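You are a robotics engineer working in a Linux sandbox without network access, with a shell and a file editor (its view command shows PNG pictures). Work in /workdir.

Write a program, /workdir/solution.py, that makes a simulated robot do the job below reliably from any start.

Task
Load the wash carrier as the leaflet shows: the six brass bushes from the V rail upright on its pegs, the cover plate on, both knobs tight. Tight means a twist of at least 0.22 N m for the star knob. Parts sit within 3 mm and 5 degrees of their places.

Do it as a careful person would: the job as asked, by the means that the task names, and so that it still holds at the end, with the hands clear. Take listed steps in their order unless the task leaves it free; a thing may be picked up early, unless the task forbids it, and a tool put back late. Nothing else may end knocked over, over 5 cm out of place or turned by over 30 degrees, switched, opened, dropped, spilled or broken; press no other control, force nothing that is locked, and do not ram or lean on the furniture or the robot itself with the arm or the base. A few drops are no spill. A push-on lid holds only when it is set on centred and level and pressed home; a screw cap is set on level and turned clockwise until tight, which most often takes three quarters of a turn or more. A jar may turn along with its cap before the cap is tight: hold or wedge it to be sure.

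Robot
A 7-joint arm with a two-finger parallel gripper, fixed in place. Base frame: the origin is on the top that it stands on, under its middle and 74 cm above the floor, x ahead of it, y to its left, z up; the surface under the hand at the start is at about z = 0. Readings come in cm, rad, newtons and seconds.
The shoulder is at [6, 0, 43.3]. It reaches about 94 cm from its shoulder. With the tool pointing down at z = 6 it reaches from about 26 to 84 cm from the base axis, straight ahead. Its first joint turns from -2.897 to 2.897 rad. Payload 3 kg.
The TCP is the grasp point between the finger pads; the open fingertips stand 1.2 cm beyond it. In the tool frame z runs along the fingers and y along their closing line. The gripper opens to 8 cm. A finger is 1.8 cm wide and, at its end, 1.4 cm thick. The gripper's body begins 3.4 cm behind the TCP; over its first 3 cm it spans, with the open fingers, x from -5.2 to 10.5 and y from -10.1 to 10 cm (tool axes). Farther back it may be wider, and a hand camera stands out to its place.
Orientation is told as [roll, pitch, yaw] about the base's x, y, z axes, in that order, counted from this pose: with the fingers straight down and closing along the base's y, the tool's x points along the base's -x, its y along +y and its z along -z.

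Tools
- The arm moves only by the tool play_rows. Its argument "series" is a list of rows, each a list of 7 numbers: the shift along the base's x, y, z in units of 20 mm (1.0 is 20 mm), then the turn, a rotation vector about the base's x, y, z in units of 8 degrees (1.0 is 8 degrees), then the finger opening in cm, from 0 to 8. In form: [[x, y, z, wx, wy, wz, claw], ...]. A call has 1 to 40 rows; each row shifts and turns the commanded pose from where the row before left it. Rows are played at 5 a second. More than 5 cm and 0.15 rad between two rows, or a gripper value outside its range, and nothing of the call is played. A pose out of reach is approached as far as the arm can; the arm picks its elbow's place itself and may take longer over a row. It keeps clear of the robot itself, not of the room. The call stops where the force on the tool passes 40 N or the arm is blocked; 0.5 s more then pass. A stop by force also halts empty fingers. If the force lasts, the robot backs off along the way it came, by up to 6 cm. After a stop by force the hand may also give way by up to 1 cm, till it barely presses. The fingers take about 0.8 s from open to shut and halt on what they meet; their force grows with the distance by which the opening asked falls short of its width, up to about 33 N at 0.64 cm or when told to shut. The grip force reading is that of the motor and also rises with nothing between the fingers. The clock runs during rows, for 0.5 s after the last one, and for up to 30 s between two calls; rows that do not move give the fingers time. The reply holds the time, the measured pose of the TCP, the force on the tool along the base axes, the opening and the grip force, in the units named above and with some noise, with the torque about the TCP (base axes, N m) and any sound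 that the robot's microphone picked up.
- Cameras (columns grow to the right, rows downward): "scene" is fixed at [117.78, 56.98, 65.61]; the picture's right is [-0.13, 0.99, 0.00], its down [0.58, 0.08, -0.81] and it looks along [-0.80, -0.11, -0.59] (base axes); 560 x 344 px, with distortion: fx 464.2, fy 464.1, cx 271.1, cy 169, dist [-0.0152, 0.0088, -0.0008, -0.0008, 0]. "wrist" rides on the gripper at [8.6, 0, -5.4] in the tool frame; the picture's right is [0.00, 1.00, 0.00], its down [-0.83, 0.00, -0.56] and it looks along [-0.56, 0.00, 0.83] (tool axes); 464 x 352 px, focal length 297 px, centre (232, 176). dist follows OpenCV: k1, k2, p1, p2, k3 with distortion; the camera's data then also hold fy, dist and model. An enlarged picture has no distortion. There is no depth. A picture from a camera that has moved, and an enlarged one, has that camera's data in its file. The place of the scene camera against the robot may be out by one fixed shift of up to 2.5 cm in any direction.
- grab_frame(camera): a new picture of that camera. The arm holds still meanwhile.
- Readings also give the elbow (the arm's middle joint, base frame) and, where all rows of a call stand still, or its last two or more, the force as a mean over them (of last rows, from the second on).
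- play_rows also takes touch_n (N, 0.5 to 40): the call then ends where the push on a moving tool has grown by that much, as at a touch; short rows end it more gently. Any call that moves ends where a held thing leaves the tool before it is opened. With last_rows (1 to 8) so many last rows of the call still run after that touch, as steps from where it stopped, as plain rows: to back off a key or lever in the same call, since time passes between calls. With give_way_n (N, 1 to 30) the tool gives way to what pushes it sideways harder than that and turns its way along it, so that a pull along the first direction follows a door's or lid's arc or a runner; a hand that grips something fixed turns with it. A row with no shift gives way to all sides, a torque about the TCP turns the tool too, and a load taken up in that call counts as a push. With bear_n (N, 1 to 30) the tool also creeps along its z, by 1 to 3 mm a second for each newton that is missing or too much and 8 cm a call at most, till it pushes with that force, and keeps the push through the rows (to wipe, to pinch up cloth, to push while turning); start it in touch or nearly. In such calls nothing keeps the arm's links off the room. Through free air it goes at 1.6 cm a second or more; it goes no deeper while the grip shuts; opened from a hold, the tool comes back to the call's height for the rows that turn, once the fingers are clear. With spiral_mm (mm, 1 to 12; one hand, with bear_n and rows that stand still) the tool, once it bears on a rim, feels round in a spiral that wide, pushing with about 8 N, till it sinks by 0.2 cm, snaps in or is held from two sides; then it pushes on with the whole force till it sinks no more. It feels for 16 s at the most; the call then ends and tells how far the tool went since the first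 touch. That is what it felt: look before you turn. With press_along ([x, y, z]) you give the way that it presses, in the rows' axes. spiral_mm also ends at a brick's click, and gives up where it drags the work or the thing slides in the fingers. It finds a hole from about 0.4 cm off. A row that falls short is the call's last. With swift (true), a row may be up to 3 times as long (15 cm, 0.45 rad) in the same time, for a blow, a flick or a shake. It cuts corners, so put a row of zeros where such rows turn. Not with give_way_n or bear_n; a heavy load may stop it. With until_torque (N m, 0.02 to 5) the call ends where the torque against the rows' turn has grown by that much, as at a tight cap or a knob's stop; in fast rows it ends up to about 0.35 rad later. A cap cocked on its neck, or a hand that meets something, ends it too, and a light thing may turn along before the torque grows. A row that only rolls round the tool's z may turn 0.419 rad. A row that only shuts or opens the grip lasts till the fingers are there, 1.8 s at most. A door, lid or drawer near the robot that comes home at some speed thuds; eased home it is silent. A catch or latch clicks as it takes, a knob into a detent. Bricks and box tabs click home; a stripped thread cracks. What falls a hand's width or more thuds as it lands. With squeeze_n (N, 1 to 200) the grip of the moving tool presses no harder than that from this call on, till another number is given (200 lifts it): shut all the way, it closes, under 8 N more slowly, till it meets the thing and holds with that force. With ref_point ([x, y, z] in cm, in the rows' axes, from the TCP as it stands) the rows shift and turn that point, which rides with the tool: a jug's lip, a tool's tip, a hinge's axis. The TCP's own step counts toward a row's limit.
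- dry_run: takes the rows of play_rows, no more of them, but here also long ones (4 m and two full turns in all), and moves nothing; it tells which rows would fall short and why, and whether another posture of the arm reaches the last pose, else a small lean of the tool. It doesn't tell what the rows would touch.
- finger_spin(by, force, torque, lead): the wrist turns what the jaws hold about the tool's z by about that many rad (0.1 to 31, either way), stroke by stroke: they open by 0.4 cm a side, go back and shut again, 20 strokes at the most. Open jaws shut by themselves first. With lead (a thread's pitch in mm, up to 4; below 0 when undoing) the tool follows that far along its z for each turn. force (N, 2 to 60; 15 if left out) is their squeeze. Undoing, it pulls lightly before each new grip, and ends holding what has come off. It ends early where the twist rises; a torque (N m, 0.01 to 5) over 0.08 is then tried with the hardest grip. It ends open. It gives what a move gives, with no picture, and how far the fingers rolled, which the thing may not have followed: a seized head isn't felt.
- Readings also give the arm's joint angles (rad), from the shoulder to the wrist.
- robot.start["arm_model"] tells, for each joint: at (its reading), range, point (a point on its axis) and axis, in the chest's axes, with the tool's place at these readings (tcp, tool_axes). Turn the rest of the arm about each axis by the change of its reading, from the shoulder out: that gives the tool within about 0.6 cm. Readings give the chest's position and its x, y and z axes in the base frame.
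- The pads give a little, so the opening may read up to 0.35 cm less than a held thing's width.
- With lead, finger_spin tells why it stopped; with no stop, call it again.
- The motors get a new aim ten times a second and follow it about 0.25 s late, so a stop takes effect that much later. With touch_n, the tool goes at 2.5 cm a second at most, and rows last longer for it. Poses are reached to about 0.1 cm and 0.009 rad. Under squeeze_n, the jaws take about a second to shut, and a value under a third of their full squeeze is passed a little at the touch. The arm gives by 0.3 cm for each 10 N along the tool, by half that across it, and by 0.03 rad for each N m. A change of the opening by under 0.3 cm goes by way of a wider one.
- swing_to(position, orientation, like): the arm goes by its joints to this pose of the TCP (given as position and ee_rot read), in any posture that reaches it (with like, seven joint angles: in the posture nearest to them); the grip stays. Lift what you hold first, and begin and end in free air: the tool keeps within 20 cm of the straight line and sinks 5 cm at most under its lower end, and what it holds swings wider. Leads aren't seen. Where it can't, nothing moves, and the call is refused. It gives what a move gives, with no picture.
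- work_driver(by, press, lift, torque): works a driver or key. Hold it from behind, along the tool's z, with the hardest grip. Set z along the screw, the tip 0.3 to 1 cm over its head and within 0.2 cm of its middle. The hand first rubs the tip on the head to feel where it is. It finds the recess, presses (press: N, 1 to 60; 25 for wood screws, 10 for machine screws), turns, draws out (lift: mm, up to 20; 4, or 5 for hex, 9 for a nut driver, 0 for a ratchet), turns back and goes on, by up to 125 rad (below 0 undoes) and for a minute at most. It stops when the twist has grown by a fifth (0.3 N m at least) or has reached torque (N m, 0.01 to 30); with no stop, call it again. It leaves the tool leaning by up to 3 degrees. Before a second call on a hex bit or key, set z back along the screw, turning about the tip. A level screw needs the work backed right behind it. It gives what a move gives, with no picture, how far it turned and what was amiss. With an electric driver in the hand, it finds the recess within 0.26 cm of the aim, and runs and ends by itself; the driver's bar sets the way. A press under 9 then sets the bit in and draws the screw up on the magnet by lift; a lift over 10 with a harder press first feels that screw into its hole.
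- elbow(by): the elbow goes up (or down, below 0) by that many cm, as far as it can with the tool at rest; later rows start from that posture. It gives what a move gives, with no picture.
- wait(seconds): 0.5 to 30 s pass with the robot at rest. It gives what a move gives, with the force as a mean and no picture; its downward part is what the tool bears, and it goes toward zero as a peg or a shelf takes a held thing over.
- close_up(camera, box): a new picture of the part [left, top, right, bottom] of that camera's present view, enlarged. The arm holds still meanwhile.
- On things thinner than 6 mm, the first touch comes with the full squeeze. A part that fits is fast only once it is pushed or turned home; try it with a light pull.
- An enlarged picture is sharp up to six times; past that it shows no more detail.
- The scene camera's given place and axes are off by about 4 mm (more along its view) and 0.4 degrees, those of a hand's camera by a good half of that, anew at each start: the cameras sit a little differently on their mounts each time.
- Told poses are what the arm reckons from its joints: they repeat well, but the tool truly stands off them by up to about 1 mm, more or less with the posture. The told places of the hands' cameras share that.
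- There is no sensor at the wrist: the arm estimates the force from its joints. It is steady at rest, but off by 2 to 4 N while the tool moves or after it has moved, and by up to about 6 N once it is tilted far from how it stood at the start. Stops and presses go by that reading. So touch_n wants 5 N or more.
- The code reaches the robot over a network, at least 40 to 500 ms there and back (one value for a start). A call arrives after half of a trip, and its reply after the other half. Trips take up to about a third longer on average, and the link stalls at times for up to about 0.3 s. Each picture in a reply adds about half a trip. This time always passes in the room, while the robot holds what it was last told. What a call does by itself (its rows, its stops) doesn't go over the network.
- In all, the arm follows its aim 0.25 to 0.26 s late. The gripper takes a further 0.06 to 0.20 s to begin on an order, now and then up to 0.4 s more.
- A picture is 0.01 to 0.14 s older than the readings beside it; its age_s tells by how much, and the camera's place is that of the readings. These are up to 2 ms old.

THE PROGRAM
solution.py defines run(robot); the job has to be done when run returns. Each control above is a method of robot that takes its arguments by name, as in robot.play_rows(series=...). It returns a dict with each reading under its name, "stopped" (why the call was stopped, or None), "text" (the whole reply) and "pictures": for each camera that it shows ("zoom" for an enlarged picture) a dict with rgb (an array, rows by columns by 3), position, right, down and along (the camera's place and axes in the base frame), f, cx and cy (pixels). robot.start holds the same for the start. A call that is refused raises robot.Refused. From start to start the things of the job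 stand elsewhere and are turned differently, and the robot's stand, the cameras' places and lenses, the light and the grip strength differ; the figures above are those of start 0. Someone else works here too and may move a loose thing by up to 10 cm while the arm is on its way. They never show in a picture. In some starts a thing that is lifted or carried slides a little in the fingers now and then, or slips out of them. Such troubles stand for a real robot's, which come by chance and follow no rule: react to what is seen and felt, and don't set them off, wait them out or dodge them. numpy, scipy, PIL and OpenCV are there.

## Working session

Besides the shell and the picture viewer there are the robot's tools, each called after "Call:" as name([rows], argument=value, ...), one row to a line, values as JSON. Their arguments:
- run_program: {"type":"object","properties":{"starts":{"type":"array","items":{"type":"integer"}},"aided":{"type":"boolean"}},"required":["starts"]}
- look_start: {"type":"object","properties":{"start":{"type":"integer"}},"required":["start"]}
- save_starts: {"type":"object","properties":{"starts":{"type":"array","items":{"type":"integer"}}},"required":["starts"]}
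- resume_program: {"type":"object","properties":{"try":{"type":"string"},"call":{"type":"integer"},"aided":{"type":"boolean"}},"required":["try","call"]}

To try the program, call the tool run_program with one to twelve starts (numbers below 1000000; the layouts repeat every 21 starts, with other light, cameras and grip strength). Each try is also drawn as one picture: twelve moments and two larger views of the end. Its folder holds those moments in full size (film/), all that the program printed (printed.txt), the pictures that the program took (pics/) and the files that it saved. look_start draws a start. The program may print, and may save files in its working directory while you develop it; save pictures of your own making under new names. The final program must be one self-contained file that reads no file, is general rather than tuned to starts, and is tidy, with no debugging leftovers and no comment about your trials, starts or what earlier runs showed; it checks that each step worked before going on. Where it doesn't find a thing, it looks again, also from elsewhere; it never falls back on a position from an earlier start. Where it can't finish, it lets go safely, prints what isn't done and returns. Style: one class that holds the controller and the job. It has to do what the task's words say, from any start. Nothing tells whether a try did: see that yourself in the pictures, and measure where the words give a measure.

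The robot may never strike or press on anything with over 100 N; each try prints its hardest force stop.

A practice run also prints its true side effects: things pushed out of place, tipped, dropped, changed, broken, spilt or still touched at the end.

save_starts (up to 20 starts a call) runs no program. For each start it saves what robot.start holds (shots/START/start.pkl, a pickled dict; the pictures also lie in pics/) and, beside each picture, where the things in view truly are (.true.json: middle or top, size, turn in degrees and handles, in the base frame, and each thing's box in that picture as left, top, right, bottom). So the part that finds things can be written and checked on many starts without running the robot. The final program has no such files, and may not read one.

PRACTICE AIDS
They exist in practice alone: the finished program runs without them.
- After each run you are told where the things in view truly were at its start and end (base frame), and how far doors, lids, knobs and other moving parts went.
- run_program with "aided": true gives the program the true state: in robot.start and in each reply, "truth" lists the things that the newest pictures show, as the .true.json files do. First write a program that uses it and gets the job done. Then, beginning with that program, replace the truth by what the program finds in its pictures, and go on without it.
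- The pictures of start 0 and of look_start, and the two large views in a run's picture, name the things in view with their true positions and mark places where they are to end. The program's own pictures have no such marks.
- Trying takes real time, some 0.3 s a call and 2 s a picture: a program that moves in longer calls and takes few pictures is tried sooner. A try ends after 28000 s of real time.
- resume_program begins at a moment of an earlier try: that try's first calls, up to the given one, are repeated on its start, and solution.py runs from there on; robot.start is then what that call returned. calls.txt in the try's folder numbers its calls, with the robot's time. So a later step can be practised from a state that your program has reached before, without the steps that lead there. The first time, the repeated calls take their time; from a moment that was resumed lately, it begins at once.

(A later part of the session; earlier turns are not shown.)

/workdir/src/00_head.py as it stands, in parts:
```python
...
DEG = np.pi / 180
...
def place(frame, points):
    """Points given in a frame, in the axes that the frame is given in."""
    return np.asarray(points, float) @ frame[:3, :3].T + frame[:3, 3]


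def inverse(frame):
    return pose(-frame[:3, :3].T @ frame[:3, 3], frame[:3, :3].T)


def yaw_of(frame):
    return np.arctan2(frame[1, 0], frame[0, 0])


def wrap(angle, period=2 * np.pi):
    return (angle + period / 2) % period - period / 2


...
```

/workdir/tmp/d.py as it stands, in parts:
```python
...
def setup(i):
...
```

```bash
cd /workdir && cat runs/025_start24/printed.txt | tail -20; awk '/== 245 put_knob_on/{f=1} f' runs/025_start26/log.txt | cut -c1-210 | head -70
```

```text
Setback: there is no place to stand the knob.
Setback: the knob slipped out of the fingers.
Setback: the knob slipped out of the fingers.
Done: the bushes stand on their pegs, the cover is on and both knobs are tight.
== 245 put_knob_on (1,)
    plans look_from 32 10 0.1s cost 0.8 room 8.9 [-0.05 -0.01 -0.02  2.9  -0.05  0.72 -0.03]
246 474s swing look_from<locate_knob  p [37.5, -16.81, 21.66] r [  1.09  14.5  -44.12] f [0.3, -0.1, 1.2] gap 5.62 0.1 
247 475s swing look_from<locate_knob  p [29.53, -2.02, 17.37] r [ 0.11 27.22  0.4 ] f [-0.7, 0.0, -0.2] gap 5.62 0.0 
    best recognise_knob 0.85
    fit recognise_knob 0.99 [24.61 -2.09  0.  ] 13.25 by [-0.01  0.03  0.  ]
    plans knob_plans 264 19 0.6s cost 6.7 room 0.4 [ 0.33  0.29  0.16  2.82 -0.8   0.79  0.01]
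250 478s swing pick_knob<put_knob_on  p [26.89, 5.55, 12.04] r [-0.23 42.11 73.22] f [0.4, 0.4, -0.5] gap 5.62 0.0 
252 483s play_ pick_knob<put_knob_on {'touch_n': 20} p [25.2, -0.13, 5.35] r [ 0.4  42.11 73.28] f [-1.1, 0.2, -0.4] gap 5.62 0.0 
    best recognise_knob 0.82
    fit recognise_knob 0.92 [24.65 -2.01  0.  ] 13.18 by [0.04 0.08 0.  ]
254 486s play_ close_on_knob<pick_knob {'touch_n': 13.0} p [24.79, -1.71, 1.98] r [-0.17 42.   72.99] f [-0.2, -1.1, -0.6] gap 5.62 0.1 
255 488s play_ grip<take  p [24.8, -1.72, 1.98] r [-0.23 42.   73.28] f [-0.6, -1.2, -1.1] gap 3.42 40.2 
256 491s play_ close_on_knob<pick_knob  p [26.94, 5.62, 11.99] r [-0.17 41.88 72.88] f [-0.6, 1.2, -1.9] gap 3.42 40.1 
    plans stand 0 0 0.0s
    plans stand 384 2 4.5s cost 5.7 room 0.5 [-1.37  0.34 -0.26  2.82  1.53  0.82 -0.01]
257 498s swing stand<put_knob_on  p [28.12, -9.71, 17.61] r [ -0.97  44.86 -50.82] f [0.4, -1.5, 0.7] gap 0.0 28.0 the held thing left the tool; the commanded pose is now the measured one
== 257 let_go ()
258 499s play_ grip<release  p [28.12, -9.69, 17.6] r [ -0.97  44.86 -50.71] f [0.3, -1.6, 0.6] gap 1.51 0.1 
259 504s play_ let_go<method {'touch_n': 20} p [28.07, -9.66, 27.58] r [ -1.09  44.86 -50.82] f [-1.4, 0.1, 1.2] gap 1.51 0.0 
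== 259 survey ()
260 506s play_ survey<method  p [28.09, -9.66, 37.62] r [ -1.09  44.81 -50.76] f [0.6, 0.0, 0.2] gap 1.51 0.2 
    plans look_from 12 8 0.1s cost 0.3 room 14.5 [-0.16 -0.63 -0.03  2.5  -0.41  1.55 -0.91]
261 508s swing look_from<survey  p [34.51, -13.48, 49.26] r [ 0.11 27.62 46.01] f [-1.2, 0.5, -1.7] gap 1.51 0.0 
    plans look_from 12 10 0.1s cost 0.6 room 99.0 [-0.44  0.73 -0.11  0.88 -0.39  1.65 -1.34]
263 512s swing look_from<survey  p [64.68, -42.74, 49.24] r [ 0.23 27.33 45.89] f [-1.3, -1.1, -0.4] gap 1.51 0.1 
    best find_leaflet 0.90
    fit find_leaflet 0.90 [ 51.83 -13.62   0.  ] -46.80 by [ 0.18 -0.69  0.  ]
    fit fit_cover 0.55 [ 33.91 -39.78   8.36] 136.26 by [-0.09  0.22  0.26]
    fit fit_cover 0.60 [ 33.92 -39.78   8.37] 136.27 by [0.92 0.72 4.37]
== 264 put_knob_on (1,)
    plans look_from 32 18 0.1s cost 0.9 room 8.2 [-0.07  0.04  0.02  2.83 -0.03  0.75 -0.02]
265 519s swing look_from<locate_knob  p [32.07, -1.57, 17.39] r [ 0.29 27.16  0.17] f [0.4, -0.5, -0.9] gap 1.51 0.1 
    best recognise_knob 0.84
    fit recognise_knob 1.00 [27.34 -1.37  0.  ] 1.48 by [-0.01  0.01  0.  ]
268 521s play_ grip<open_to  p [32.08, -1.56, 17.38] r [-0.29 27.27  0.  ] f [-0.1, -0.8, -0.5] gap 5.62 0.0 
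    plans knob_plans 264 51 1.3s cost 4.2 room 1.3 [ 0.37  0.28  0.2   2.85 -1.05  0.79  0.02]
269 524s swing pick_knob<put_knob_on  p [27.09, 6.68, 12.0] r [-0.11 42.17 91.5 ] f [-0.3, -0.8, -0.6] gap 5.62 0.0 
271 529s play_ pick_knob<put_knob_on {'touch_n': 20} p [27.29, 0.56, 5.38] r [-0.11 42.11 91.33] f [-1.2, 0.7, -0.4] gap 5.62 0.1 
    best recognise_knob 0.82
    fit recognise_knob 0.93 [27.38 -1.28  0.  ] 1.48 by [0.04 0.09 0.  ]
273 532s play_ close_on_knob<pick_knob {'touch_n': 13.0} p [27.37, -0.95, 1.95] r [-0.06 41.6  91.39] f [-1.5, -0.4, -1.0] gap 5.62 0.0 
274 533s play_ grip<take  p [27.36, -0.96, 1.96] r [-0.06 41.6  91.39] f [-1.3, -0.4, -1.0] gap 3.42 40.1 
275 536s play_ close_on_knob<pick_knob  p [27.11, 6.66, 12.06] r [ 0.   42.06 91.5 ] f [-0.5, -0.5, -1.7] gap 3.42 39.4 
    plans stand 0 0 0.0s
    plans stand 384 2 4.6s cost 5.8 room 0.4 [-1.37  0.33 -0.26  2.82  1.53  0.81 -0.01]
276 544s swing stand<put_knob_on  p [27.28, -9.45, 17.87] r [ -0.86  45.61 -44.86] f [1.7, 0.4, 0.5] gap 3.42 39.8 
277 547s swing stand<put_knob_on  p [11.14, -26.01, 10.99] r [ -0.17  41.94 179.68] f [-0.4, -1.4, 0.7] gap 3.42 40.3 
    fit measure_held 0.72 [ 11.46 -25.99   9.23] 149.67 by [0.29 0.01 0.75]
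    held knob True moved [ 0.12 -0.01 -0.16] 0.1 at [ 11.46 -25.99   9.23] 179.8 tilt 0.3 true [11.5, -26.0, 10.1] 30.0 0
281 550s play_ lower<set_down  p [11.22, -26.02, 4.21] r [ -0.23  41.42 179.91] f [0.5, 0.3, -0.3] gap 3.42 40.2 
282 552s play_ lower<set_down {'touch_n': 13.0} p [11.27, -26.03, 1.98] r [   0.4    41.37 -179.56] f [-0.3, -1.7, 2.0] gap 3.42 40.1 stopped in row 7: the force on the tool changed by as much as was asked; the
283 553s play_ grip<release  p [11.27, -26.02, 1.97] r [   0.4    41.37 -179.56] f [-0.2, -1.9, 1.3] gap 5.62 0.1 
284 556s play_ stand<put_knob_on  p [11.42, -25.98, 2.07] r [ -0.29   0.29 179.91] f [-1.8, 0.1, 0.1] gap 5.62 0.1 
    best recognise_knob 1.00
    fit recognise_knob 0.75 [ 11.37 -26.05   0.  ] 150.05 by [-0.01  0.08  0.  ]
286 557s play_ close_on_knob<put_knob_on {'touch_n': 13.0} p [11.45, -26.12, 2.08] r [  0.17  -0.11 179.91] f [-1.6, -0.3, 0.0] gap 5.62 0.1 
287 559s play_ grip<take  p [11.43, -26.12, 2.17] r [  0.17  -0.17 179.91] f [-1.1, -0.6, 0.1] gap 3.42 40.0 
288 561s play_ close_on_knob<put_knob_on  p [11.36, -25.92, 11.02] r [ -0.11   0.4  180.02] f [-1.8, 0.0, 0.4] gap 3.42 39.5 
== 288 start_knob (1,)
    plans start_knob 16 16 0.2s cost 0.6 room 1.9 [-0.78  0.62 -0.14  1.93  0.14  0.6   0.15]
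289 swing_to REFUSED it found no way there; nothing moved
291 564s play_ start_knob<method  p [16.93, -38.54, 17.22] r [  15.58    3.61 -165.87] f [-0.7, -0.5, -0.7] gap 0.0 30.9 stopped in row 8: the held thing left the tool; the commanded pose is now the measured on
== 291 let_go ()
292 566s play_ grip<release  p [16.92, -38.53, 17.07] r [  15.3     3.61 -165.99] f [-0.8, 0.1, -0.5] gap 1.51 0.1 
293 570s play_ let_go<method {'touch_n': 20} p [16.9, -38.5, 27.07] r [  15.18    3.5  -165.99] f [-2.0, -0.9, -0.7] gap 1.51 0.0 
== 293 survey ()
294 572s play_ survey<method  p [16.86, -38.54, 37.14] r [  15.3     3.5  -165.99] f [-0.7, -0.3, -0.9] gap 1.51 0.0 
    plans look_from 12 8 0.1s cost 0.7 room 14.5 [-0.21 -0.63  0.02  2.5  -0.39  1.54 -0.93]
295 576s swing look_from<survey  p [34.46, -13.46, 49.24] r [-0.11 27.22 45.89] f [0.5, -0.9, -0.2] gap 1.51 0.0 
```

```bash
cd /workdir && awk '/== 293 survey/{f=1} f' runs/025_start26/log.txt | cut -c1-200 | head -40; echo ......; grep -n "==\|SETB\|left the tool\|held " runs/025_start24/log.txt | cut -c1-200 | sed -n 28,90p; cat runs/025_start26/printed.txt; cat runs/025_start24/printed.txt
```

```text
== 293 survey ()
294 572s play_ survey<method  p [16.86, -38.54, 37.14] r [  15.3     3.5  -165.99] f [-0.7, -0.3, -0.9] gap 1.51 0.0 
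    plans look_from 12 8 0.1s cost 0.7 room 14.5 [-0.21 -0.63  0.02  2.5  -0.39  1.54 -0.93]
295 576s swing look_from<survey  p [34.46, -13.46, 49.24] r [-0.11 27.22 45.89] f [0.5, -0.9, -0.2] gap 1.51 0.0 
    plans look_from 12 10 0.1s cost 0.6 room 99.0 [-0.44  0.73 -0.11  0.88 -0.39  1.65 -1.34]
297 580s swing look_from<survey  p [64.63, -42.73, 49.21] r [-0.11 27.22 45.89] f [-1.3, -0.5, -1.7] gap 1.51 0.1 
    best find_leaflet 0.93
    fit find_leaflet 0.93 [ 51.83 -13.62   0.  ] -46.75 by [ 0.18 -0.69  0.  ]
    fit fit_cover 0.69 [ 33.92 -39.78   8.35] 136.30 by [-0.08  0.22  0.25]
    fit fit_cover 0.95 [ 33.92 -39.78   8.36] 136.29 by [0.92 0.72 4.36]
    plans look_from 12 10 0.1s cost 0.5 room 14.0 [ 0.12 -0.32  0.06  2.23 -0.25  1.63 -0.59]
299 586s swing look_from<survey  p [43.43, 1.48, 49.17] r [ 0.11 26.99 46.01] f [1.3, -1.1, 0.1] gap 1.51 0.1 
    best find_leaflet 0.93
    fit find_leaflet 0.87 [ 51.7  -13.54   0.  ] -46.79 by [ 0.05 -0.61  0.  ]
    fit fit_cover 0.69 [ 33.92 -39.78   8.35] 136.30 by [-0.08  0.22  0.25]
    fit fit_cover 0.95 [ 33.92 -39.78   8.36] 136.29 by [0.92 0.72 4.36]
    plans look_from 12 9 0.0s cost 0.3 room 99.0 [-0.2   0.39 -0.04  1.38 -0.39  1.62 -1.  ]
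301 590s swing look_from<survey  p [65.01, -22.23, 49.16] r [ 0.29 27.27 45.78] f [-2.2, -0.2, -0.6] gap 1.51 0.1 
    best find_leaflet 0.87
    fit find_leaflet 0.77 [ 51.68 -13.61   0.  ] -46.67 by [ 0.03 -0.68  0.  ]
    fit fit_cover 0.69 [ 33.92 -39.78   8.35] 136.30 by [-0.08  0.22  0.25]
    fit fit_cover 0.95 [ 33.92 -39.78   8.36] 136.29 by [0.92 0.72 4.36]
    plans look_from 12 12 0.0s cost 0.3 room 99.0 [-0.7  -0.2  -0.04  2.18 -0.52  1.23 -1.35]
303 595s swing look_from<survey  p [36.31, -38.83, 49.13] r [-0.11 27.22 45.72] f [-0.7, -0.3, -0.7] gap 1.51 0.1 
    best find_leaflet 0.88
    fit find_leaflet 0.74 [ 51.67 -13.6    0.  ] -46.67 by [ 0.03 -0.67  0.  ]
    fit fit_cover 0.07 [ 30.   -38.91   0.  ] 129.92 by [-0.5   1.59  0.  ]
    fit fit_cover 0.84 [ 33.85 -39.77   8.29] 136.28 by [-0.15  0.23  0.19]
    plans look_from 12 2 0.0s cost 3.7 room 99.0 [-0.82  0.79  0.05  0.89 -0.03  0.98 -3.15]
305 601s swing look_from<survey  p [65.52, -60.27, 49.17] r [  0.11  27.22 135.73] f [-0.7, -2.0, 0.1] gap 1.51 0.1 
    best find_leaflet 0.89
    fit find_leaflet 0.70 [ 51.6  -13.55   0.  ] -46.81 by [-0.04 -0.62  0.  ]
    fit fit_cover 0.08 [ 29.5  -40.13   0.  ] 137.11 by [-0.5   0.37  0.  ]
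    fit fit_cover 0.80 [ 33.84 -39.77   8.28] 136.21 by [-0.16  0.23  0.18]
    plans look_from 12 7 0.0s cost 2.1 room 16.2 [-1.88 -0.81 -0.11  2.71 -0.07  1.28 -2.74]
307 606s swing look_from<survey  p [16.94, -59.31, 56.33] r [ 1.09 12.83 91.1 ] f [-0.1, -0.8, -1.4] gap 1.51 0.1 
308 609s swing look_from<survey  p [-6.45, -26.92, 45.08] r [-0.06 -2.52 45.89] f [0.0, -1.6, 0.5] gap 1.51 0.2 
    best find_leaflet 0.90
    fit find_leaflet 0.60 [ 51.62 -13.52   0.  ] -46.76 by [-0.03 -0.59  0.  ]
    fit fit_cover 0.79 [ 33.83 -39.76   8.26] 136.17 by [-0.17  0.24  0.16]
......
224:    held bush True moved [-0.01 -0.   -0.03] 0.2 at [ 67.51 -17.57  12.32] -90.0 tilt 0.2 true [67.5, -17.4, 12.3] 95.0 0
236:    fit measure_held 0.84 [ 47.31 -16.37  15.94] -132.81 by [-0.04 -0.14 -0.07]
237:    held bush True moved [ 0.17  0.07 -0.13] 0.4 at [ 47.31 -16.37  15.94] -132.8 tilt 0.3 true [47.4, -16.2, 15.8] 52.0 0
245:== 181 load_bush (5,)
258:    fit measure_held 0.62 [ 67.53 -17.71  12.43] -90.17 by [-0.02  0.03 -0.02]
259:    held bush True moved [ 0.   -0.02 -0.17] 0.3 at [ 67.53 -17.71  12.43] -90.2 tilt 0.2 true [67.6, -17.6, 12.4] 90.0 0
272:    fit measure_held 0.83 [ 55.76 -16.07  15.85] -132.87 by [0.09 0.09 0.25]
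273:    held bush True moved [ 0.14  0.   -0.05] 0.3 at [ 55.76 -16.07  15.85] -132.9 tilt 0.4 true [55.9, -16.0, 15.8] 47.0 0
281:== 210 put_cover_on ()
301:== 214 fetch_cover 
310:== 223 seat_cover ()
311:    fit measure_held 0.97 [ 46.81 -12.34  14.11] 2.41 by [-0.03 -0.09 -0.06]
312:    held cover True moved [-0.   -0.09  0.07] 0.1 at [ 46.81 -12.34  14.11] 2.4 tilt 0.1 true [46.8, -12.3, 16.3] 3.0 0
316:    fit measure_held 0.98 [ 46.9  -12.1    8.05] 1.71 by [ 0.01 -0.01  0.22]
317:    held cover True moved [-0.01 -0.01 -0.07] 2.6 at [ 46.9  -12.1    8.05] 1.7 tilt 0.3 true [46.9, -12.0, 10.3] 2.0 0
323:== 232 put_knob_on (0,)
341:    fit measure_held 0.77 [74.91 -4.7   9.43] -90.08 by [-0.01  0.    0.15]
342:    held knob True moved [ 0.52 -0.01 -0.14] 8.3 at [74.91 -4.7   9.43] -90.0 tilt 8.2 true [74.9, -4.9, 10.1] 90.0 1
345:    SETBACK there is no place to stand the knob
346:== 248 let_go ()
350:    SETBACK there is no place to stand the knob
355:== 253 survey ()
365:== 258 put_knob_on (0,)
379:== 269 start_knob (0,)
381:270 543s swing start_knob<method  p [68.5, -0.44, 27.62] r [ 0.23 -0.4  -0.29] f [-1.7, -0.8, 1.5] gap 0.0 23.2 the held thing left the tool; the commanded pose is now the measured one
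382:== 270 let_go ()
385:== 272 survey ()
395:== 277 put_knob_on (0,)
409:== 288 start_knob (0,)
413:    fit measure_held 1.00 [ 32.84 -12.83  13.65] 69.48 by [ 0.02 -0.04 -0.01]
414:    held knob True moved [ 0.23 -0.03  0.61] 1.3 at [ 32.84 -12.83  13.65] 69.2 tilt 1.3 true [32.9, -12.7, 14.6] 70.0 1
419:296 590s play_ press_home<start_knob {'bear_n': 8, 'spiral_mm': 4, 'press_along': [0, 0, -1]} p [33.22, -12.52, 12.32] r [ 0.52 -1.09 68.98] f [0.4, -2.2, -1.9] gap 3.38 31.2 stopped in row 2: it 
422:== 298 put_knob_on (1,)
434:308 612s play_ close_on_knob<pick_knob  p [79.67, -0.48, 10.6] r [ -0.17   0.   132.53] f [-0.1, -0.7, 1.8] gap 0.0 24.5 stopped in row 11: the held thing left the tool; the commanded pose is now 
435:== 308 let_go ()
438:== 310 survey ()
448:== 315 put_knob_on (1,)
462:== 326 start_knob (1,)
465:    fit measure_held 0.94 [ 60.74 -11.84  14.38] 1.62 by [-0.04 -0.01  0.04]
466:    held knob True moved [-0.06 -0.01 -0.04] 0.1 at [ 60.74 -11.84  14.38] 1.8 tilt 0.2 true [60.6, -11.8, 15.4] -178.0 0
471:333 660s play_ press_home<start_knob {'bear_n': 8, 'spiral_mm': 4, 'press_along': [0, 0, -1]} p [60.83, -11.53, 11.55] r [-0.29  0.17  1.38] f [0.2, -0.7, 1.8] gap 3.44 31.1 stopped in row 2: it s
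474:== 335 tighten_knobs ()
475:== 335 run_down (0,)
512:== 363 run_down (1,)
548:== 390 tighten (1,)
584:== 417 tighten (0,)
611:== 437 tighten (1,)
627:== 448 tighten (0,)
Setback: the knob slipped out of the fingers.
Setback: the knob slipped out of the fingers.
Setback: the next knob is out of reach.
Setback: what looked like a knob is none, or has been moved.
Setback: what looked like a knob is none, or has been moved.
Not done: 0 bushes to load, 1 knobs to put on, the knobs to tighten.
Setback: there is no place to stand the knob.
Setback: the knob slipped out of the fingers.
Setback: the knob slipped out of the fingers.
Done: the bushes stand on their pegs, the cover is on and both knobs are tight.
```

View /workdir/runs/025_start26/film.png

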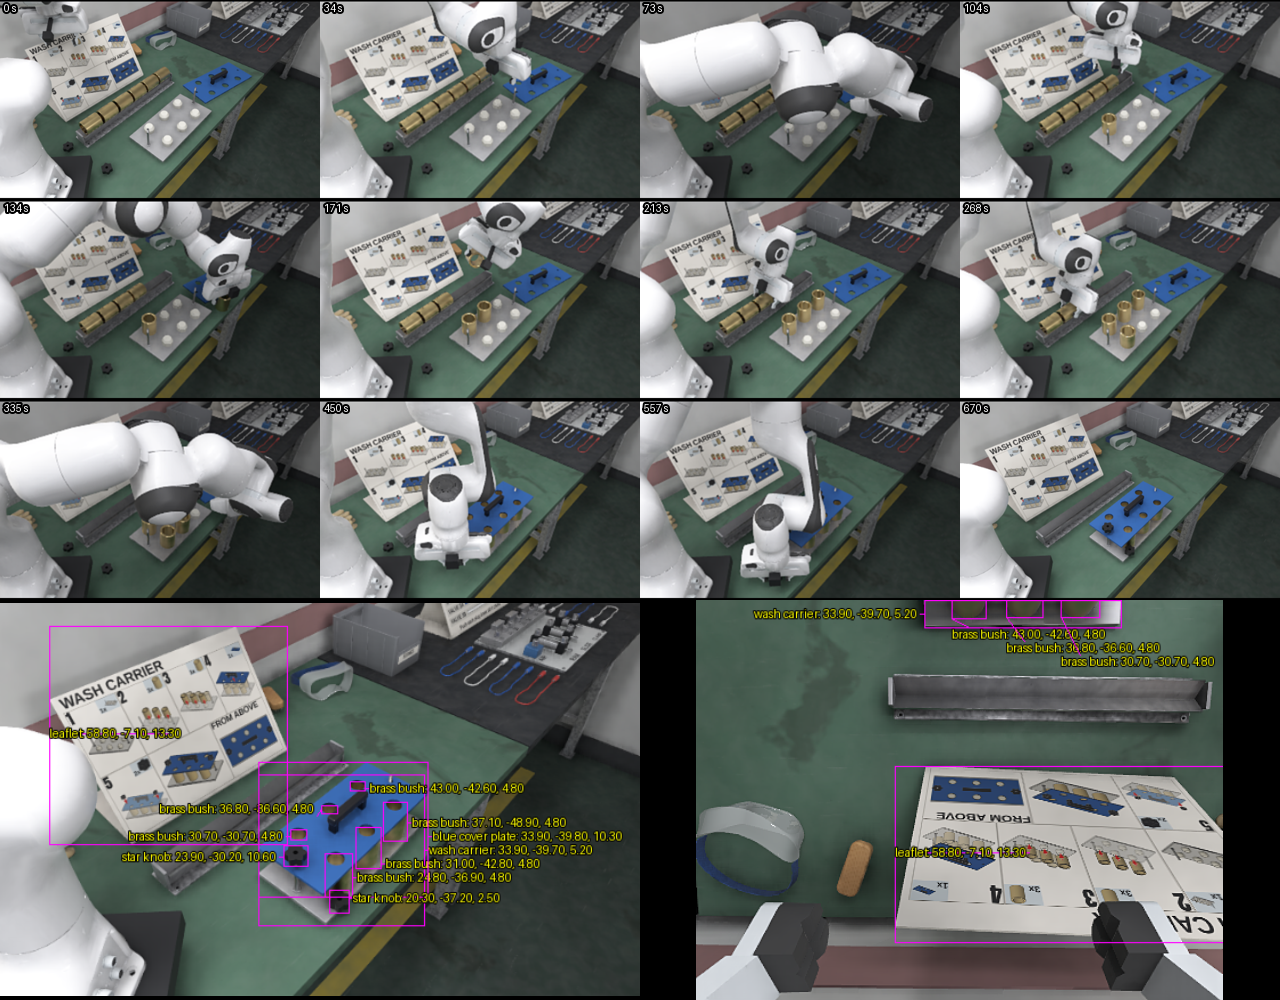

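```bash
cd /workdir && cat > tmp/q.py <<'E'
import sys; sys.path.insert(0,'.'); sys.path.insert(0,'tmp')
from d import *
for i in range(20):
    m=setup(i); R=inverse(m.rail)
    o=m.tool[:3,3]-m.shoulder; c=m.carrier[:3,3]-m.shoulder
    print(i,'sh',place(R,m.shoulder)[:2],'tool',place(R,m.tool[:3,3]),'r %.0f b %.0f'%(np.hypot(*o[:2]),np.degrees(np.arctan2(o[1],o[0]))),'rail yaw %.0f'%(yaw_of(m.rail)/DEG),'carrier b %.0f r %.0f'%(np.degrees(np.arctan2(c[1],c[0])),np.hypot(*c[:2])),place(R,m.carrier[:3,3])[:2], 'yaw %.0f'%(wrap(yaw_of(m.carrier)-yaw_of(m.rail))/DEG), [place(R,k[:3,3])[:2].round() for k in m.knobs])
E
python tmp/q.py; for s in 23 24 26 33 37 39; do echo == $s; grep -h "fit_carrier\|fit_cover\|find_stud\|press_home\|knob on stud" runs/025_start$s/log.txt | awk '/press_home<seat/{f=1} {a[NR]=$0} f&&!g{g=1; print a[NR-3]} f' | cut -c1-330 | grep -v "best " | head -12; done
```

```text
0 sh [-43.79 -19.22] tool [ 4.95 -6.14 32.35] r 50 b 60 rail yaw 45 carrier b 46 r 52 [  8.11 -18.67] yaw -14 [array([-16., -22.]), array([-17., -14.])]
1 sh [-43.71  -0.78] tool [  4.22 -18.3   34.56] r 51 b -65 rail yaw -45 carrier b -68 r 47 [ -0.52 -19.37] yaw -3 [array([-21.,   6.]), array([-26., -14.])]
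2 sh [-42.    -4.99] tool [  3.65 -24.7   26.12] r 50 b -23 rail yaw 0 carrier b -17 r 43 [ -0.6 -17.6] yaw -1 [array([-21., -10.])]
3 sh [-42.01  -5.02] tool [ -9.09 -38.37  30.04] r 47 b -45 rail yaw 0 carrier b -16 r 43 [ -1. -17.] yaw 2 [array([-26., -20.]), array([-25., -14.])]
4 sh [-43.72  -0.78] tool [-16.97 -34.36  26.49] r 43 b -96 rail yaw -45 carrier b -65 r 47 [  0.47 -16.97] yaw 13 [array([-29., -20.]), array([-21., -19.])]
5 sh [-43.78 -10.75] tool [ 0.18 -9.68 33.34] r 44 b -44 rail yaw -45 carrier b -55 r 49 [  4.01 -19.09] yaw 1 [array([-29.,   1.]), array([-25., -16.])]
6 sh [-42.01  -5.01] tool [ -7.21 -33.14  25.63] r 45 b -39 rail yaw 0 carrier b -14 r 51 [  7.1 -17.3] yaw -16 [array([-15., -19.]), array([-18.,  10.])]
7 sh [-42. -15.] tool [ 3.76  6.28 33.53] r 50 b 25 rail yaw 0 carrier b -5 r 42 [  0.1 -18.4] yaw 1 [array([-22., -10.]), array([-20., -21.])]
8 sh [-43.8    4.25] tool [ 0.48 -1.05 24.51] r 45 b -52 rail yaw -45 carrier b -73 r 51 [  1.68 -19.73] yaw -5 [array([-21., -20.]), array([-33., -18.])]
9 sh [-43.73  -5.73] tool [  6.53 -12.95  25.45] r 51 b -53 rail yaw -45 carrier b -63 r 46 [  0.47 -19.8 ] yaw 2 [array([-21., -24.]), array([-25.,  10.])]
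10 sh [-41.99  -5.01] tool [ 2.29 -1.15 34.06] r 44 b 5 rail yaw 0 carrier b -13 r 45 [  1.3 -15.4] yaw 1 [array([-25., -29.]), array([-25., -17.])]
11 sh [-43.73  -5.73] tool [  0.02 -26.94  30.72] r 49 b -71 rail yaw -45 carrier b -60 r 46 [  1.04 -17.54] yaw 0 [array([-23., -12.]), array([-21., -23.])]
12 sh [-42.  -5.] tool [ -1.64 -19.43  31.04] r 43 b -20 rail yaw 0 carrier b -19 r 48 [  3.1 -20.1] yaw -5 [array([-22., -14.]), array([-30., -11.])]
13 sh [-43.72  -5.74] tool [  5.98 -11.58  29.37] r 50 b -52 rail yaw -45 carrier b -60 r 46 [  0.47 -17.25] yaw 12 [array([-28.,   9.]), array([-24., -21.])]
14 sh [-41.99 -15.  ] tool [  4.28 -11.36  32.77] r 46 b 5 rail yaw 0 carrier b -4 r 47 [  4.7 -18. ] yaw 3 [array([-21., -12.]), array([-26., -22.])]
15 sh [-42. -15.] tool [ 4.1  -2.02 34.67] r 48 b 16 rail yaw 0 carrier b -1 r 49 [  7.  -16.1] yaw -9 [array([-18., -19.]), array([-29., -16.])]
16 sh [-41.99 -15.01] tool [-5.38 -2.05 25.3 ] r 39 b 19 rail yaw 0 carrier b -8 r 39 [ -3.5 -20.5] yaw 0 [array([-8., -6.]), array([-27., -18.])]
17 sh [-43.78 -10.74] tool [-21.14  25.36  27.68] r 43 b 13 rail yaw -45 carrier b -55 r 49 [  4.22 -19.3 ] yaw 6 [array([-20., -14.])]
18 sh [-42.01  -5.01] tool [-1.25  8.03 33.58] r 43 b 18 rail yaw 0 carrier b -16 r 42 [ -1.3 -16.5] yaw 6 [array([-22., -14.]), array([-24., -27.])]
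19 sh [-42.01 -15.  ] tool [-19.06  27.78  35.2 ] r 49 b 62 rail yaw 0 carrier b -3 r 39 [ -3.1 -16.8] yaw 17 [array([-6.,  6.]), array([-32.,  -5.])]
== 23
    fit fit_cover 1.00 [86.34  0.74  0.  ] 50.74 by [0.2  0.03 0.  ]
237 502s play_ press_home<seat_cover {'bear_n': 12, 'spiral_mm': 3, 'press_along': [0, 0, -1]} p [47.7, -12.8, 12.1] r [  0.   -23.32 178.59] f [1.5, -0.2, -3.6] gap 1.78 39.0 stopped in row 2: it sank and bears again, or is held from two sides; the commanded pose is now the measured one
    fit fit_cover 1.00 [ 47.37 -12.82   8.1 ] 178.45 by [ 0.01 -0.05 -0.  ]
    fit fit_cover 0.47 [ 46.87 -16.12   0.  ] 178.47 by [ 0.37 -1.62  0.  ]
    fit fit_cover 0.94 [ 47.27 -12.79   8.1 ] -1.46 by [-0.23 -0.29  0.  ]
    fit fit_cover 0.47 [ 46.88 -16.13   0.  ] 178.49 by [ 0.38 -1.63  0.  ]
    fit fit_cover 0.92 [ 47.26 -12.8    8.14] -1.50 by [-0.24 -0.3   0.04]
    fit find_stud 0.88 [ 33.66 -12.45  10.3 ] 156.00 by [-0.02  0.02  0.  ]
308 693s play_ press_home<start_knob {'bear_n': 8, 'spiral_mm': 4, 'press_along': [0, 0, -1]} p [33.6, -12.36, 11.61] r [ -0.11   0.4  155.79] f [0.6, -1.9, -0.6] gap 3.42 38.5 stopped in row 2: it sank and bears again, or is held from two sides; the commanded pose is now the measured one
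    fit find_stud 0.82 [ 61.23 -13.03  10.3 ] 156.00 by [-0.03  0.02  0.  ]
328 737s play_ press_home<start_knob {'bear_n': 8, 'spiral_mm': 4, 'press_along': [0, 0, -1]} p [61.23, -13.04, 11.47] r [  0.29   0.97 155.9 ] f [-1.5, 0.0, 2.4] gap 3.42 39.6 stopped in row 2: it sank and bears again, or is held from two sides; the commanded pose is now the measured one
    knob on stud 0 [ 33.66 -12.46   9.55] gap 0.80 true [33.6, -12.4, 10.6] 156.0 0 cover true [47.3, -12.7, 10.3] -1.0 0
== 24
    fit fit_cover 1.00 [ 87.81 -15.99   0.  ] 1.41 by [0.01 0.21 0.  ]
227 452s play_ press_home<seat_cover {'bear_n': 12, 'spiral_mm': 3, 'press_along': [0, 0, -1]} p [47.16, -12.03, 12.01] r [ 0.52 35.87  0.  ] f [-3.0, -1.8, 6.3] gap 1.84 30.6 
    fit fit_cover 1.00 [ 46.87 -12.16   8.13] 1.72 by [-0.02 -0.01  0.03]
    fit fit_cover 0.29 [ 46.42 -15.52   0.  ] 1.73 by [-0.08 -1.52  0.  ]
    fit fit_cover 0.96 [ 46.8  -12.21   8.28] 1.69 by [-0.2  -0.21  0.18]
    fit fit_cover 0.29 [ 46.43 -15.46   0.  ] 1.80 by [-0.07 -1.46  0.  ]
    fit fit_cover 0.99 [ 46.81 -12.19   8.32] 1.69 by [-0.19 -0.19  0.22]
    fit find_stud 0.88 [ 33.18 -12.56  10.3 ] 69.19 by [-0.    0.03  0.  ]
296 590s play_ press_home<start_knob {'bear_n': 8, 'spiral_mm': 4, 'press_along': [0, 0, -1]} p [33.22, -12.52, 12.32] r [ 0.52 -1.09 68.98] f [0.4, -2.2, -1.9] gap 3.38 31.2 stopped in row 2: it sank and bears again, or is held from two sides; the commanded pose is now the measured one
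    fit fit_cover 0.28 [ 46.39 -15.48   0.  ] 1.73 by [-0.11 -1.48  0.  ]
    fit fit_cover 0.98 [ 46.78 -12.21   8.28] 1.66 by [-0.22 -0.21  0.18]
    fit find_stud 0.88 [ 60.83 -11.54  10.3 ] 1.66 by [0.01 0.01 0.  ]
== 26
    fit fit_cover 1.00 [ 59.62 -63.63   0.  ] 123.71 by [-0.07  0.02  0.  ]
205 404s play_ press_home<seat_cover {'bear_n': 12, 'spiral_mm': 3, 'press_along': [0, 0, -1]} p [34.15, -39.88, 12.01] r [  0.    24.58 -44.  ] f [0.6, -1.3, 0.7] gap 1.8 40.3 stopped in row 2: it sank and bears again, or is held from two sides; the commanded pose is now the measured one
    fit fit_cover 0.99 [ 33.92 -39.75   8.1 ] -43.70 by [ 0.05 -0.07  0.  ]
    fit find_stud 0.85 [ 23.95 -30.22  10.3 ] -88.70 by [ 0.03 -0.03  0.  ]
243 470s play_ press_home<start_knob {'bear_n': 8, 'spiral_mm': 4, 'press_along': [0, 0, -1]} p [24.02, -30.41, 11.51] r [  0.11  -0.52 -89.32] f [-0.9, -1.5, -0.2] gap 3.42 39.7 stopped in row 2: it sank and bears again, or is held from two sides; the commanded pose is now the measured one
    fit fit_cover 0.55 [ 33.91 -39.78   8.36] 136.26 by [-0.09  0.22  0.26]
    fit fit_cover 0.60 [ 33.92 -39.78   8.37] 136.27 by [0.92 0.72 4.37]
    fit fit_cover 0.69 [ 33.92 -39.78   8.35] 136.30 by [-0.08  0.22  0.25]
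    fit fit_cover 0.95 [ 33.92 -39.78   8.36] 136.29 by [0.92 0.72 4.36]
    fit fit_cover 0.69 [ 33.92 -39.78   8.35] 136.30 by [-0.08  0.22  0.25]
    fit fit_cover 0.95 [ 33.92 -39.78   8.36] 136.29 by [0.92 0.72 4.36]
    fit fit_cover 0.69 [ 33.92 -39.78   8.35] 136.30 by [-0.08  0.22  0.25]
== 33
    fit fit_cover 0.98 [82.56 -7.9   0.  ] 93.34 by [ 0.09 -0.14  0.  ]
217 375s play_ press_home<seat_cover {'bear_n': 12, 'spiral_mm': 3, 'press_along': [0, 0, -1]} p [51.25, -15.12, 12.06] r [ -0.74  -2.01 173.89] f [-4.9, -0.8, 2.6] gap 1.8 38.0 
    fit fit_cover 0.94 [ 51.1  -15.09   8.09] 173.85 by [-0.02  0.01 -0.01]
    fit fit_cover 0.08 [ 46.95 -16.59   0.  ] 172.44 by [-1.55 -0.09  0.  ]
    fit fit_cover 0.65 [ 50.91 -15.38   8.32] 173.71 by [-0.09 -0.38  0.22]
    fit fit_cover 0.64 [ 50.92 -15.37   8.35] 173.67 by [-0.08  0.13  4.35]
    fit find_stud 0.88 [ 37.42 -13.91  10.3 ] -6.29 by [ 0.03 -0.01  0.  ]
266 458s play_ press_home<start_knob {'bear_n': 8, 'spiral_mm': 4, 'press_along': [0, 0, -1]} p [37.5, -13.95, 11.56] r [ 0.29 -0.52 -5.67] f [-1.4, 1.8, 0.2] gap 3.42 37.8 stopped in row 2: it sank and bears again, or is held from two sides; the commanded pose is now the measured one
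    fit find_stud 0.79 [ 64.89 -16.31  10.3 ] -73.79 by [ 0.03 -0.01  0.  ]
299 522s play_ press_home<start_knob {'bear_n': 8, 'spiral_mm': 4, 'press_along': [0, 0, -1]} p [64.92, -16.56, 11.52] r [ -0.29   0.52 -74.2 ] f [-1.7, 0.0, 0.3] gap 3.33 38.4 stopped in row 2: it sank and bears again, or is held from two sides; the commanded pose is now the measured one
    knob on stud 0 [ 37.42 -13.93   9.49] gap 0.74 true [37.3, -13.9, 10.6] 115.0 0 cover true [51.1, -15.1, 10.3] 175.0 0
    knob on stud 0 [ 37.43 -13.89   9.24] gap 0.49 true [37.3, -13.9, 10.3] 33.0 0 cover true [51.1, -15.1, 10.3] 175.0 0
== 37
    fit fit_cover 0.99 [81.91  9.05  0.  ] 86.23 by [ 0.02 -0.09  0.  ]
243 475s play_ press_home<seat_cover {'bear_n': 12, 'spiral_mm': 3, 'press_along': [0, 0, -1]} p [44.66, -5.64, 12.08] r [ 0.   11.69  0.11] f [-1.9, 0.8, -3.5] gap 1.8 30.1 stopped in row 2: it sank and bears again, or is held from two sides; the commanded pose is now the measured one
    fit fit_cover 1.00 [44.63 -5.62  8.1 ] 0.12 by [ 0.09 -0.07  0.  ]
    fit find_stud 0.82 [30.74 -5.7  10.3 ] -67.38 by [ 0.05 -0.03  0.  ]
271 524s play_ press_home<start_knob {'bear_n': 8, 'spiral_mm': 4, 'press_along': [0, 0, -1]} p [30.75, -5.76, 11.57] r [ -0.23  -0.4  -67.72] f [-1.1, 0.2, -0.7] gap 3.33 29.7 stopped in row 2: it sank and bears again, or is held from two sides; the commanded pose is now the measured one
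    fit find_stud 0.79 [58.33 -5.53 10.3 ] -89.88 by [-0.05 -0.04  0.  ]
291 561s play_ press_home<start_knob {'bear_n': 8, 'spiral_mm': 4, 'press_along': [0, 0, -1]} p [58.34, -5.58, 11.48] r [  0.06  -0.11 -90.47] f [0.1, -0.2, -0.8] gap 3.33 29.9 stopped in row 2: it sank and bears again, or is held from two sides; the commanded pose is now the measured one
    knob on stud 0 [30.76 -5.71  9.52] gap 0.77 true [30.7, -5.7, 10.6] 37.0 0 cover true [44.6, -5.6, 10.3] -180.0 0
    knob on stud 0 [30.73 -5.67  9.27] gap 0.52 true [30.7, -5.7, 10.3] -46.0 0 cover true [44.6, -5.6, 10.3] -180.0 0
    knob on stud 0 [30.75 -5.69  8.97] gap 0.22 true [30.7, -5.7, 10.0] -130.0 0 cover true [44.6, -5.6, 10.3] -180.0 0
    knob on stud 0 [30.73 -5.69  8.84] gap 0.09 true [30.7, -5.7, 9.9] 180.0 0 cover true [44.6, -5.6, 10.3] -180.0 0
    knob on stud 1 [58.31 -5.53  9.51] gap 0.76 true [58.3, -5.5, 10.6] -135.0 0 cover true [44.6, -5.6, 10.3] -180.0 0
== 39
    fit fit_cover 0.97 [ 82.99 -12.05   0.  ] 19.31 by [-0.07  0.71  0.  ]
227 447s play_ press_home<seat_cover {'bear_n': 12, 'spiral_mm': 3, 'press_along': [0, 0, -1]} p [46.75, -11.41, 12.19] r [  -0.23  -13.29 -174.12] f [5.6, -4.8, 2.6] gap 1.77 44.1 
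    fit fit_cover 0.99 [ 46.59 -11.37   8.1 ] -175.55 by [-0.11  0.12  0.  ]
    fit fit_cover 0.28 [ 45.89 -13.24   0.  ] 4.38 by [ 0.39 -0.74  0.  ]
    fit fit_cover 0.67 [ 46.44 -11.59   8.23] 4.50 by [-0.06 -0.09  0.13]
    fit fit_cover 0.67 [ 46.44 -11.59   8.23] 4.50 by [-0.06  0.41  4.23]
    fit find_stud 0.82 [ 32.97 -12.88  10.3 ] -85.50 by [ 0.02 -0.03  0.  ]
309 596s play_ press_home<start_knob {'bear_n': 8, 'spiral_mm': 4, 'press_along': [0, 0, -1]} p [32.94, -12.93, 11.55] r [ -0.11   0.29 -85.43] f [-2.2, -4.4, -1.5] gap 3.33 43.8 stopped in row 2: it sank and bears again, or is held from two sides; the commanded pose is now the measured one
    fit find_stud 0.79 [ 60.35 -10.16  10.3 ] 139.50 by [-0.03  0.02  0.  ]
331 649s play_ press_home<start_knob {'bear_n': 8, 'spiral_mm': 4, 'press_along': [0, 0, -1]} p [60.34, -10.12, 11.51] r [ -0.29   0.52 139.  ] f [-11.1, 1.6, 9.1] gap 3.33 44.2 
    knob on stud 0 [ 32.94 -12.9    9.53] gap 0.78 true [32.9, -12.9, 10.6] -99.0 0 cover true [46.6, -11.4, 10.3] -174.0 0
    knob on stud 0 [ 32.96 -12.86   9.26] gap 0.51 true [32.9, -12.9, 10.3] 177.0 0 cover true [46.6, -11.4, 10.3] -174.0 0
```

```bash
cd /workdir && awk '/== .* park_knobs/{f=1} /== .* load_bush/{f=0} f' runs/025_start24/log.txt | cut -c1-190; awk '/== 232 put_knob/{f=1} /== 269/{f=0} f' runs/025_start24/log.txt | cut -c1-190
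```

```text
== 15 park_knobs ()
    plans knob_plans 264 46 1.2s cost 3.6 room 1.0 [-0.89  0.2  -0.05  2.79  0.3   0.64 -3.06]
    plans knob_plans 264 6 0.8s cost 4.7 room 1.0 [-1.07  0.35 -0.15  2.65  0.59  0.88  0.05]
    plans knob_plans 264 8 0.9s cost 8.2 room 0.2 [ 0.04  0.24 -0.58  2.8   0.38  0.7  -0.14]
    plans knob_plans 264 0 0.9s
    plans look_from 32 12 0.1s cost 1.4 room 6.7 [-0.63 -0.01  0.02  2.9   0.12  0.72  0.07]
16 44s swing look_from<locate_knob  p [26.13, -13.09, 17.37] r [ -0.23  27.22 -44.92] f [-1.7, -1.3, -0.2] gap 8.0 0.1 
    best recognise_knob 0.78
    fit recognise_knob 0.92 [22.6  -9.33  0.  ] -5.32 by [-0.02  0.05  0.  ]
19 45s play_ grip<open_to  p [26.13, -13.09, 17.36] r [ -0.11  27.16 -44.81] f [-1.8, -0.9, -0.3] gap 5.6 0.0 
    plans knob_plans 264 16 1.0s cost 7.4 room 0.4 [-0.34  0.07 -0.24  2.96  0.27  0.64  0.03]
20 48s swing pick_knob<park_knobs  p [23.56, -10.52, 14.66] r [  0.29  29.91 -50.02] f [0.3, -1.2, 0.1] gap 5.6 0.0 
22 52s play_ pick_knob<park_knobs {'touch_n': 20} p [23.53, -10.42, 5.7] r [ -0.29  30.02 -50.82] f [-1.1, -1.0, 1.3] gap 5.6 0.1 
    best recognise_knob 0.89
    fit recognise_knob 0.96 [22.7  -9.36  0.  ] -5.34 by [-0.02 -0.01  0.  ]
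24 55s play_ close_on_knob<pick_knob {'touch_n': 13.0} p [22.98, -9.58, 2.02] r [ -0.29  30.14 -50.31] f [-1.0, -0.5, 1.9] gap 5.6 0.0 
25 56s play_ grip<take  p [22.93, -9.62, 2.04] r [  0.29  30.19 -50.02] f [-1.1, -0.2, 1.2] gap 3.34 30.9 
26 60s play_ close_on_knob<pick_knob  p [23.56, -10.5, 14.66] r [ -0.29  30.02 -50.31] f [-0.5, -0.9, 0.3] gap 3.34 30.8 
    plans stand 0 0 0.0s
    plans stand 384 30 9.5s cost 3.7 room 0.5 [ 0.3   1.   -0.34  1.56 -0.45  0.32 -1.79]
27 72s swing stand<park_knobs  p [52.7, -17.84, 25.56] r [-1.32 12.49 39.02] f [-1.3, 0.2, 0.2] gap 3.34 31.1 
28 74s swing stand<park_knobs  p [80.23, -0.23, 10.98] r [  0.29  30.37 134.99] f [0.4, -2.9, 1.1] gap 3.34 31.1 
    fit measure_held 0.84 [80.52 -0.64  9.13] 119.72 by [ 0.1  -0.21  0.24]
    held knob True moved [ 0.21  0.08 -0.09] 1.0 at [80.52 -0.64  9.13] 134.9 tilt 1.3 true [80.6, -0.5, 10.1] 180.0 0
32 77s play_ lower<set_down  p [80.26, -0.12, 4.41] r [ -0.63  29.11 134.7 ] f [-0.7, -0.2, 0.4] gap 3.34 31.0 
33 79s play_ lower<set_down {'touch_n': 13.0} p [80.25, -0.14, 2.05] r [ -0.63  29.34 134.59] f [-2.4, -0.6, 8.9] gap 3.34 31.3 
34 81s play_ grip<release  p [80.23, -0.12, 2.05] r [ -0.63  29.34 134.59] f [-0.6, 0.2, 2.2] gap 5.64 0.1 
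35 83s play_ stand<park_knobs  p [80.47, -0.53, 1.74] r [  0.23  -0.23 135.62] f [-1.4, 0.7, -0.6] gap 5.64 0.0 
36 85s play_ park_knobs<method  p [80.45, -0.55, 10.73] r [  0.23  -0.11 135.62] f [-1.1, -1.8, -0.7] gap 5.64 0.0 
== 232 put_knob_on (0,)
    plans look_from 32 19 0.1s cost 0.4 room 7.8 [-0.75  0.06 -0.03  2.8   0.    0.76 -0.  ]
233 459s swing look_from<locate_knob  p [25.11, -19.12, 17.35] r [ -0.11  26.99 -45.09] f [0.8, -1.2, 0.2] gap 4.52 0.0 
    best recognise_knob 0.80
    fit recognise_knob 0.93 [ 21.68 -15.32   0.  ] 16.74 by [-0.05  0.06  0.  ]
236 461s play_ grip<open_to  p [25.16, -19.1, 17.34] r [ -0.17  27.1  -45.03] f [0.3, -1.2, 0.6] gap 5.62 0.1 
    plans knob_plans 264 13 0.9s cost 4.8 room 0.6 [-1.05  0.36 -0.14  2.64  0.58  0.88  0.05]
237 464s swing pick_knob<put_knob_on  p [19.88, -23.18, 11.98] r [   0.     42.28 -103.3 ] f [1.2, 0.8, 2.5] gap 5.62 0.0 
239 468s play_ pick_knob<put_knob_on {'touch_n': 20} p [21.22, -17.28, 5.37] r [  -0.29   41.77 -103.19] f [-0.7, 0.0, 2.8] gap 5.62 0.1 
    best recognise_knob 0.82
    fit recognise_knob 0.85 [ 21.69 -15.32   0.  ] 16.92 by [-0.11 -0.04  0.  ]
241 471s play_ close_on_knob<pick_knob {'touch_n': 13.0} p [21.61, -15.56, 2.02] r [   0.29   41.6  -103.3 ] f [-1.6, -0.4, 0.9] gap 5.62 0.0 
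242 472s play_ grip<take  p [21.67, -15.65, 2.0] r [   0.52   42.   -103.19] f [-0.5, -0.1, 0.2] gap 3.42 30.5 
243 476s play_ close_on_knob<pick_knob  p [19.8, -23.11, 12.08] r [  -0.11   42.11 -103.08] f [-1.2, 1.5, 0.7] gap 3.42 31.2 
    plans stand 0 0 0.0s
    plans stand 384 4 5.0s cost 3.3 room 0.5 [-0.45  1.07  0.3   1.35  0.52  1.03  0.96]
244 484s swing stand<put_knob_on  p [49.04, -25.39, 22.14] r [ -2.98  37.13 -94.31] f [-1.5, 0.9, 0.9] gap 3.42 30.7 
245 486s swing stand<put_knob_on  p [74.91, -5.31, 10.98] r [  0.06  41.83 -90.01] f [0.1, -0.7, 0.3] gap 3.42 31.2 
    fit measure_held 0.77 [74.91 -4.7   9.43] -90.08 by [-0.01  0.    0.15]
    held knob True moved [ 0.52 -0.01 -0.14] 8.3 at [74.91 -4.7   9.43] -90.0 tilt 8.2 true [74.9, -4.9, 10.1] 90.0 1
    plans stand 0 0 0.0s
    plans stand 384 0 2.1s
    SETBACK there is no place to stand the knob
== 248 let_go ()
249 494s play_ put_back<let_go {'touch_n': 20} p [74.96, -5.33, 18.93] r [  0.    41.83 -90.13] f [-0.3, -1.1, 1.6] gap 3.42 30.7 
    plans stand 0 0 0.0s
    plans stand 384 0 1.5s
    SETBACK there is no place to stand the knob
250 503s play_ put_down_here<let_go {'touch_n': 13.0} p [75.03, -5.29, 1.99] r [  0.06  41.83 -90.01] f [-1.5, 1.7, 5.1] gap 3.42 31.2 
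251 504s play_ grip<release  p [75.03, -5.29, 1.78] r [  0.06  41.83 -90.01] f [-1.3, 0.3, 1.7] gap 5.62 0.0 
252 506s play_ grip<release  p [75.03, -5.29, 1.78] r [  0.06  41.83 -90.01] f [-1.8, 0.6, 1.0] gap 7.12 0.1 
253 510s play_ let_go<method {'touch_n': 20} p [75.01, -5.33, 11.82] r [  0.06  41.83 -90.13] f [2.3, 0.3, 1.4] gap 7.12 0.1 
== 253 survey ()
254 512s play_ survey<method  p [75.03, -5.3, 21.83] r [  0.06  41.83 -90.13] f [-2.1, -1.0, -0.2] gap 7.12 0.0 
    plans look_from 12 9 0.1s cost 0.8 room 10.7 [ 0.45 -0.79  0.02  2.62 -0.41  1.54 -1.05]
255 516s swing look_from<survey  p [33.71, 4.97, 49.15] r [ 0.11 27.27 89.78] f [-1.6, -1.8, 0.9] gap 7.12 0.0 
    plans look_from 12 10 0.1s cost 0.5 room 31.1 [ 0.21  0.54 -0.02  1.19 -0.46  1.52 -1.33]
257 519s swing look_from<survey  p [75.65, 4.82, 49.17] r [ 0.   27.1  89.78] f [-1.4, -1.5, 2.0] gap 7.12 0.1 
    best find_leaflet 1.00
    fit find_leaflet 0.88 [47.69 17.63  0.  ] -5.83 by [-0.17  0.4   0.  ]
    fit fit_cover 0.29 [ 46.42 -15.52   0.  ] 1.73 by [-0.08 -1.52  0.  ]
    fit fit_cover 0.96 [ 46.8  -12.21   8.28] 1.69 by [-0.2  -0.21  0.18]
== 258 put_knob_on (0,)
    plans look_from 32 26 0.1s cost 0.2 room 15.0 [ 0.16  1.02 -0.01  1.17 -0.53  1.1  -1.13]
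259 523s swing look_from<locate_knob  p [80.43, 4.63, 17.36] r [-0.23 27.5  90.01] f [-0.6, -2.3, 1.4] gap 7.12 0.0 
    best recognise_knob 0.84
    fit recognise_knob 1.00 [80.55 -0.5   0.  ] -0.33 by [0.05 0.12 0.  ]
262 524s play_ grip<open_to  p [80.45, 4.63, 17.38] r [ 0.23 27.22 90.18] f [-0.2, -2.3, 2.3] gap 5.62 0.1 
    plans knob_plans 264 43 1.4s cost 0.3 room 2.7 [-0.    0.99 -0.01  1.28  0.01  0.88 -0.01]
263 528s swing pick_knob<put_knob_on  p [80.57, -0.48, 15.06] r [-0.11  0.   -0.4 ] f [-1.7, 1.3, 1.0] gap 5.62 0.1 
265 533s play_ pick_knob<put_knob_on {'touch_n': 20} p [80.55, -0.52, 6.13] r [-0.11  0.   -0.23] f [-0.7, 0.3, 0.7] gap 5.62 0.0 
    best recognise_knob 0.96
    fit recognise_knob 0.99 [80.65 -0.44  0.  ] -0.13 by [-0.02 -0.06  0.  ]
267 536s play_ close_on_knob<pick_knob {'touch_n': 13.0} p [80.63, -0.42, 2.09] r [-0.11  0.   -0.23] f [-0.5, 0.5, 2.0] gap 5.62 0.1 
268 537s play_ grip<take  p [80.62, -0.44, 2.08] r [-0.11  0.   -0.23] f [-0.4, 0.9, 2.6] gap 3.44 30.7 
269 540s play_ close_on_knob<pick_knob  p [80.51, -0.46, 14.98] r [ 0.17  0.17 -0.23] f [-1.4, 0.0, -1.0] gap 3.44 30.4 
```

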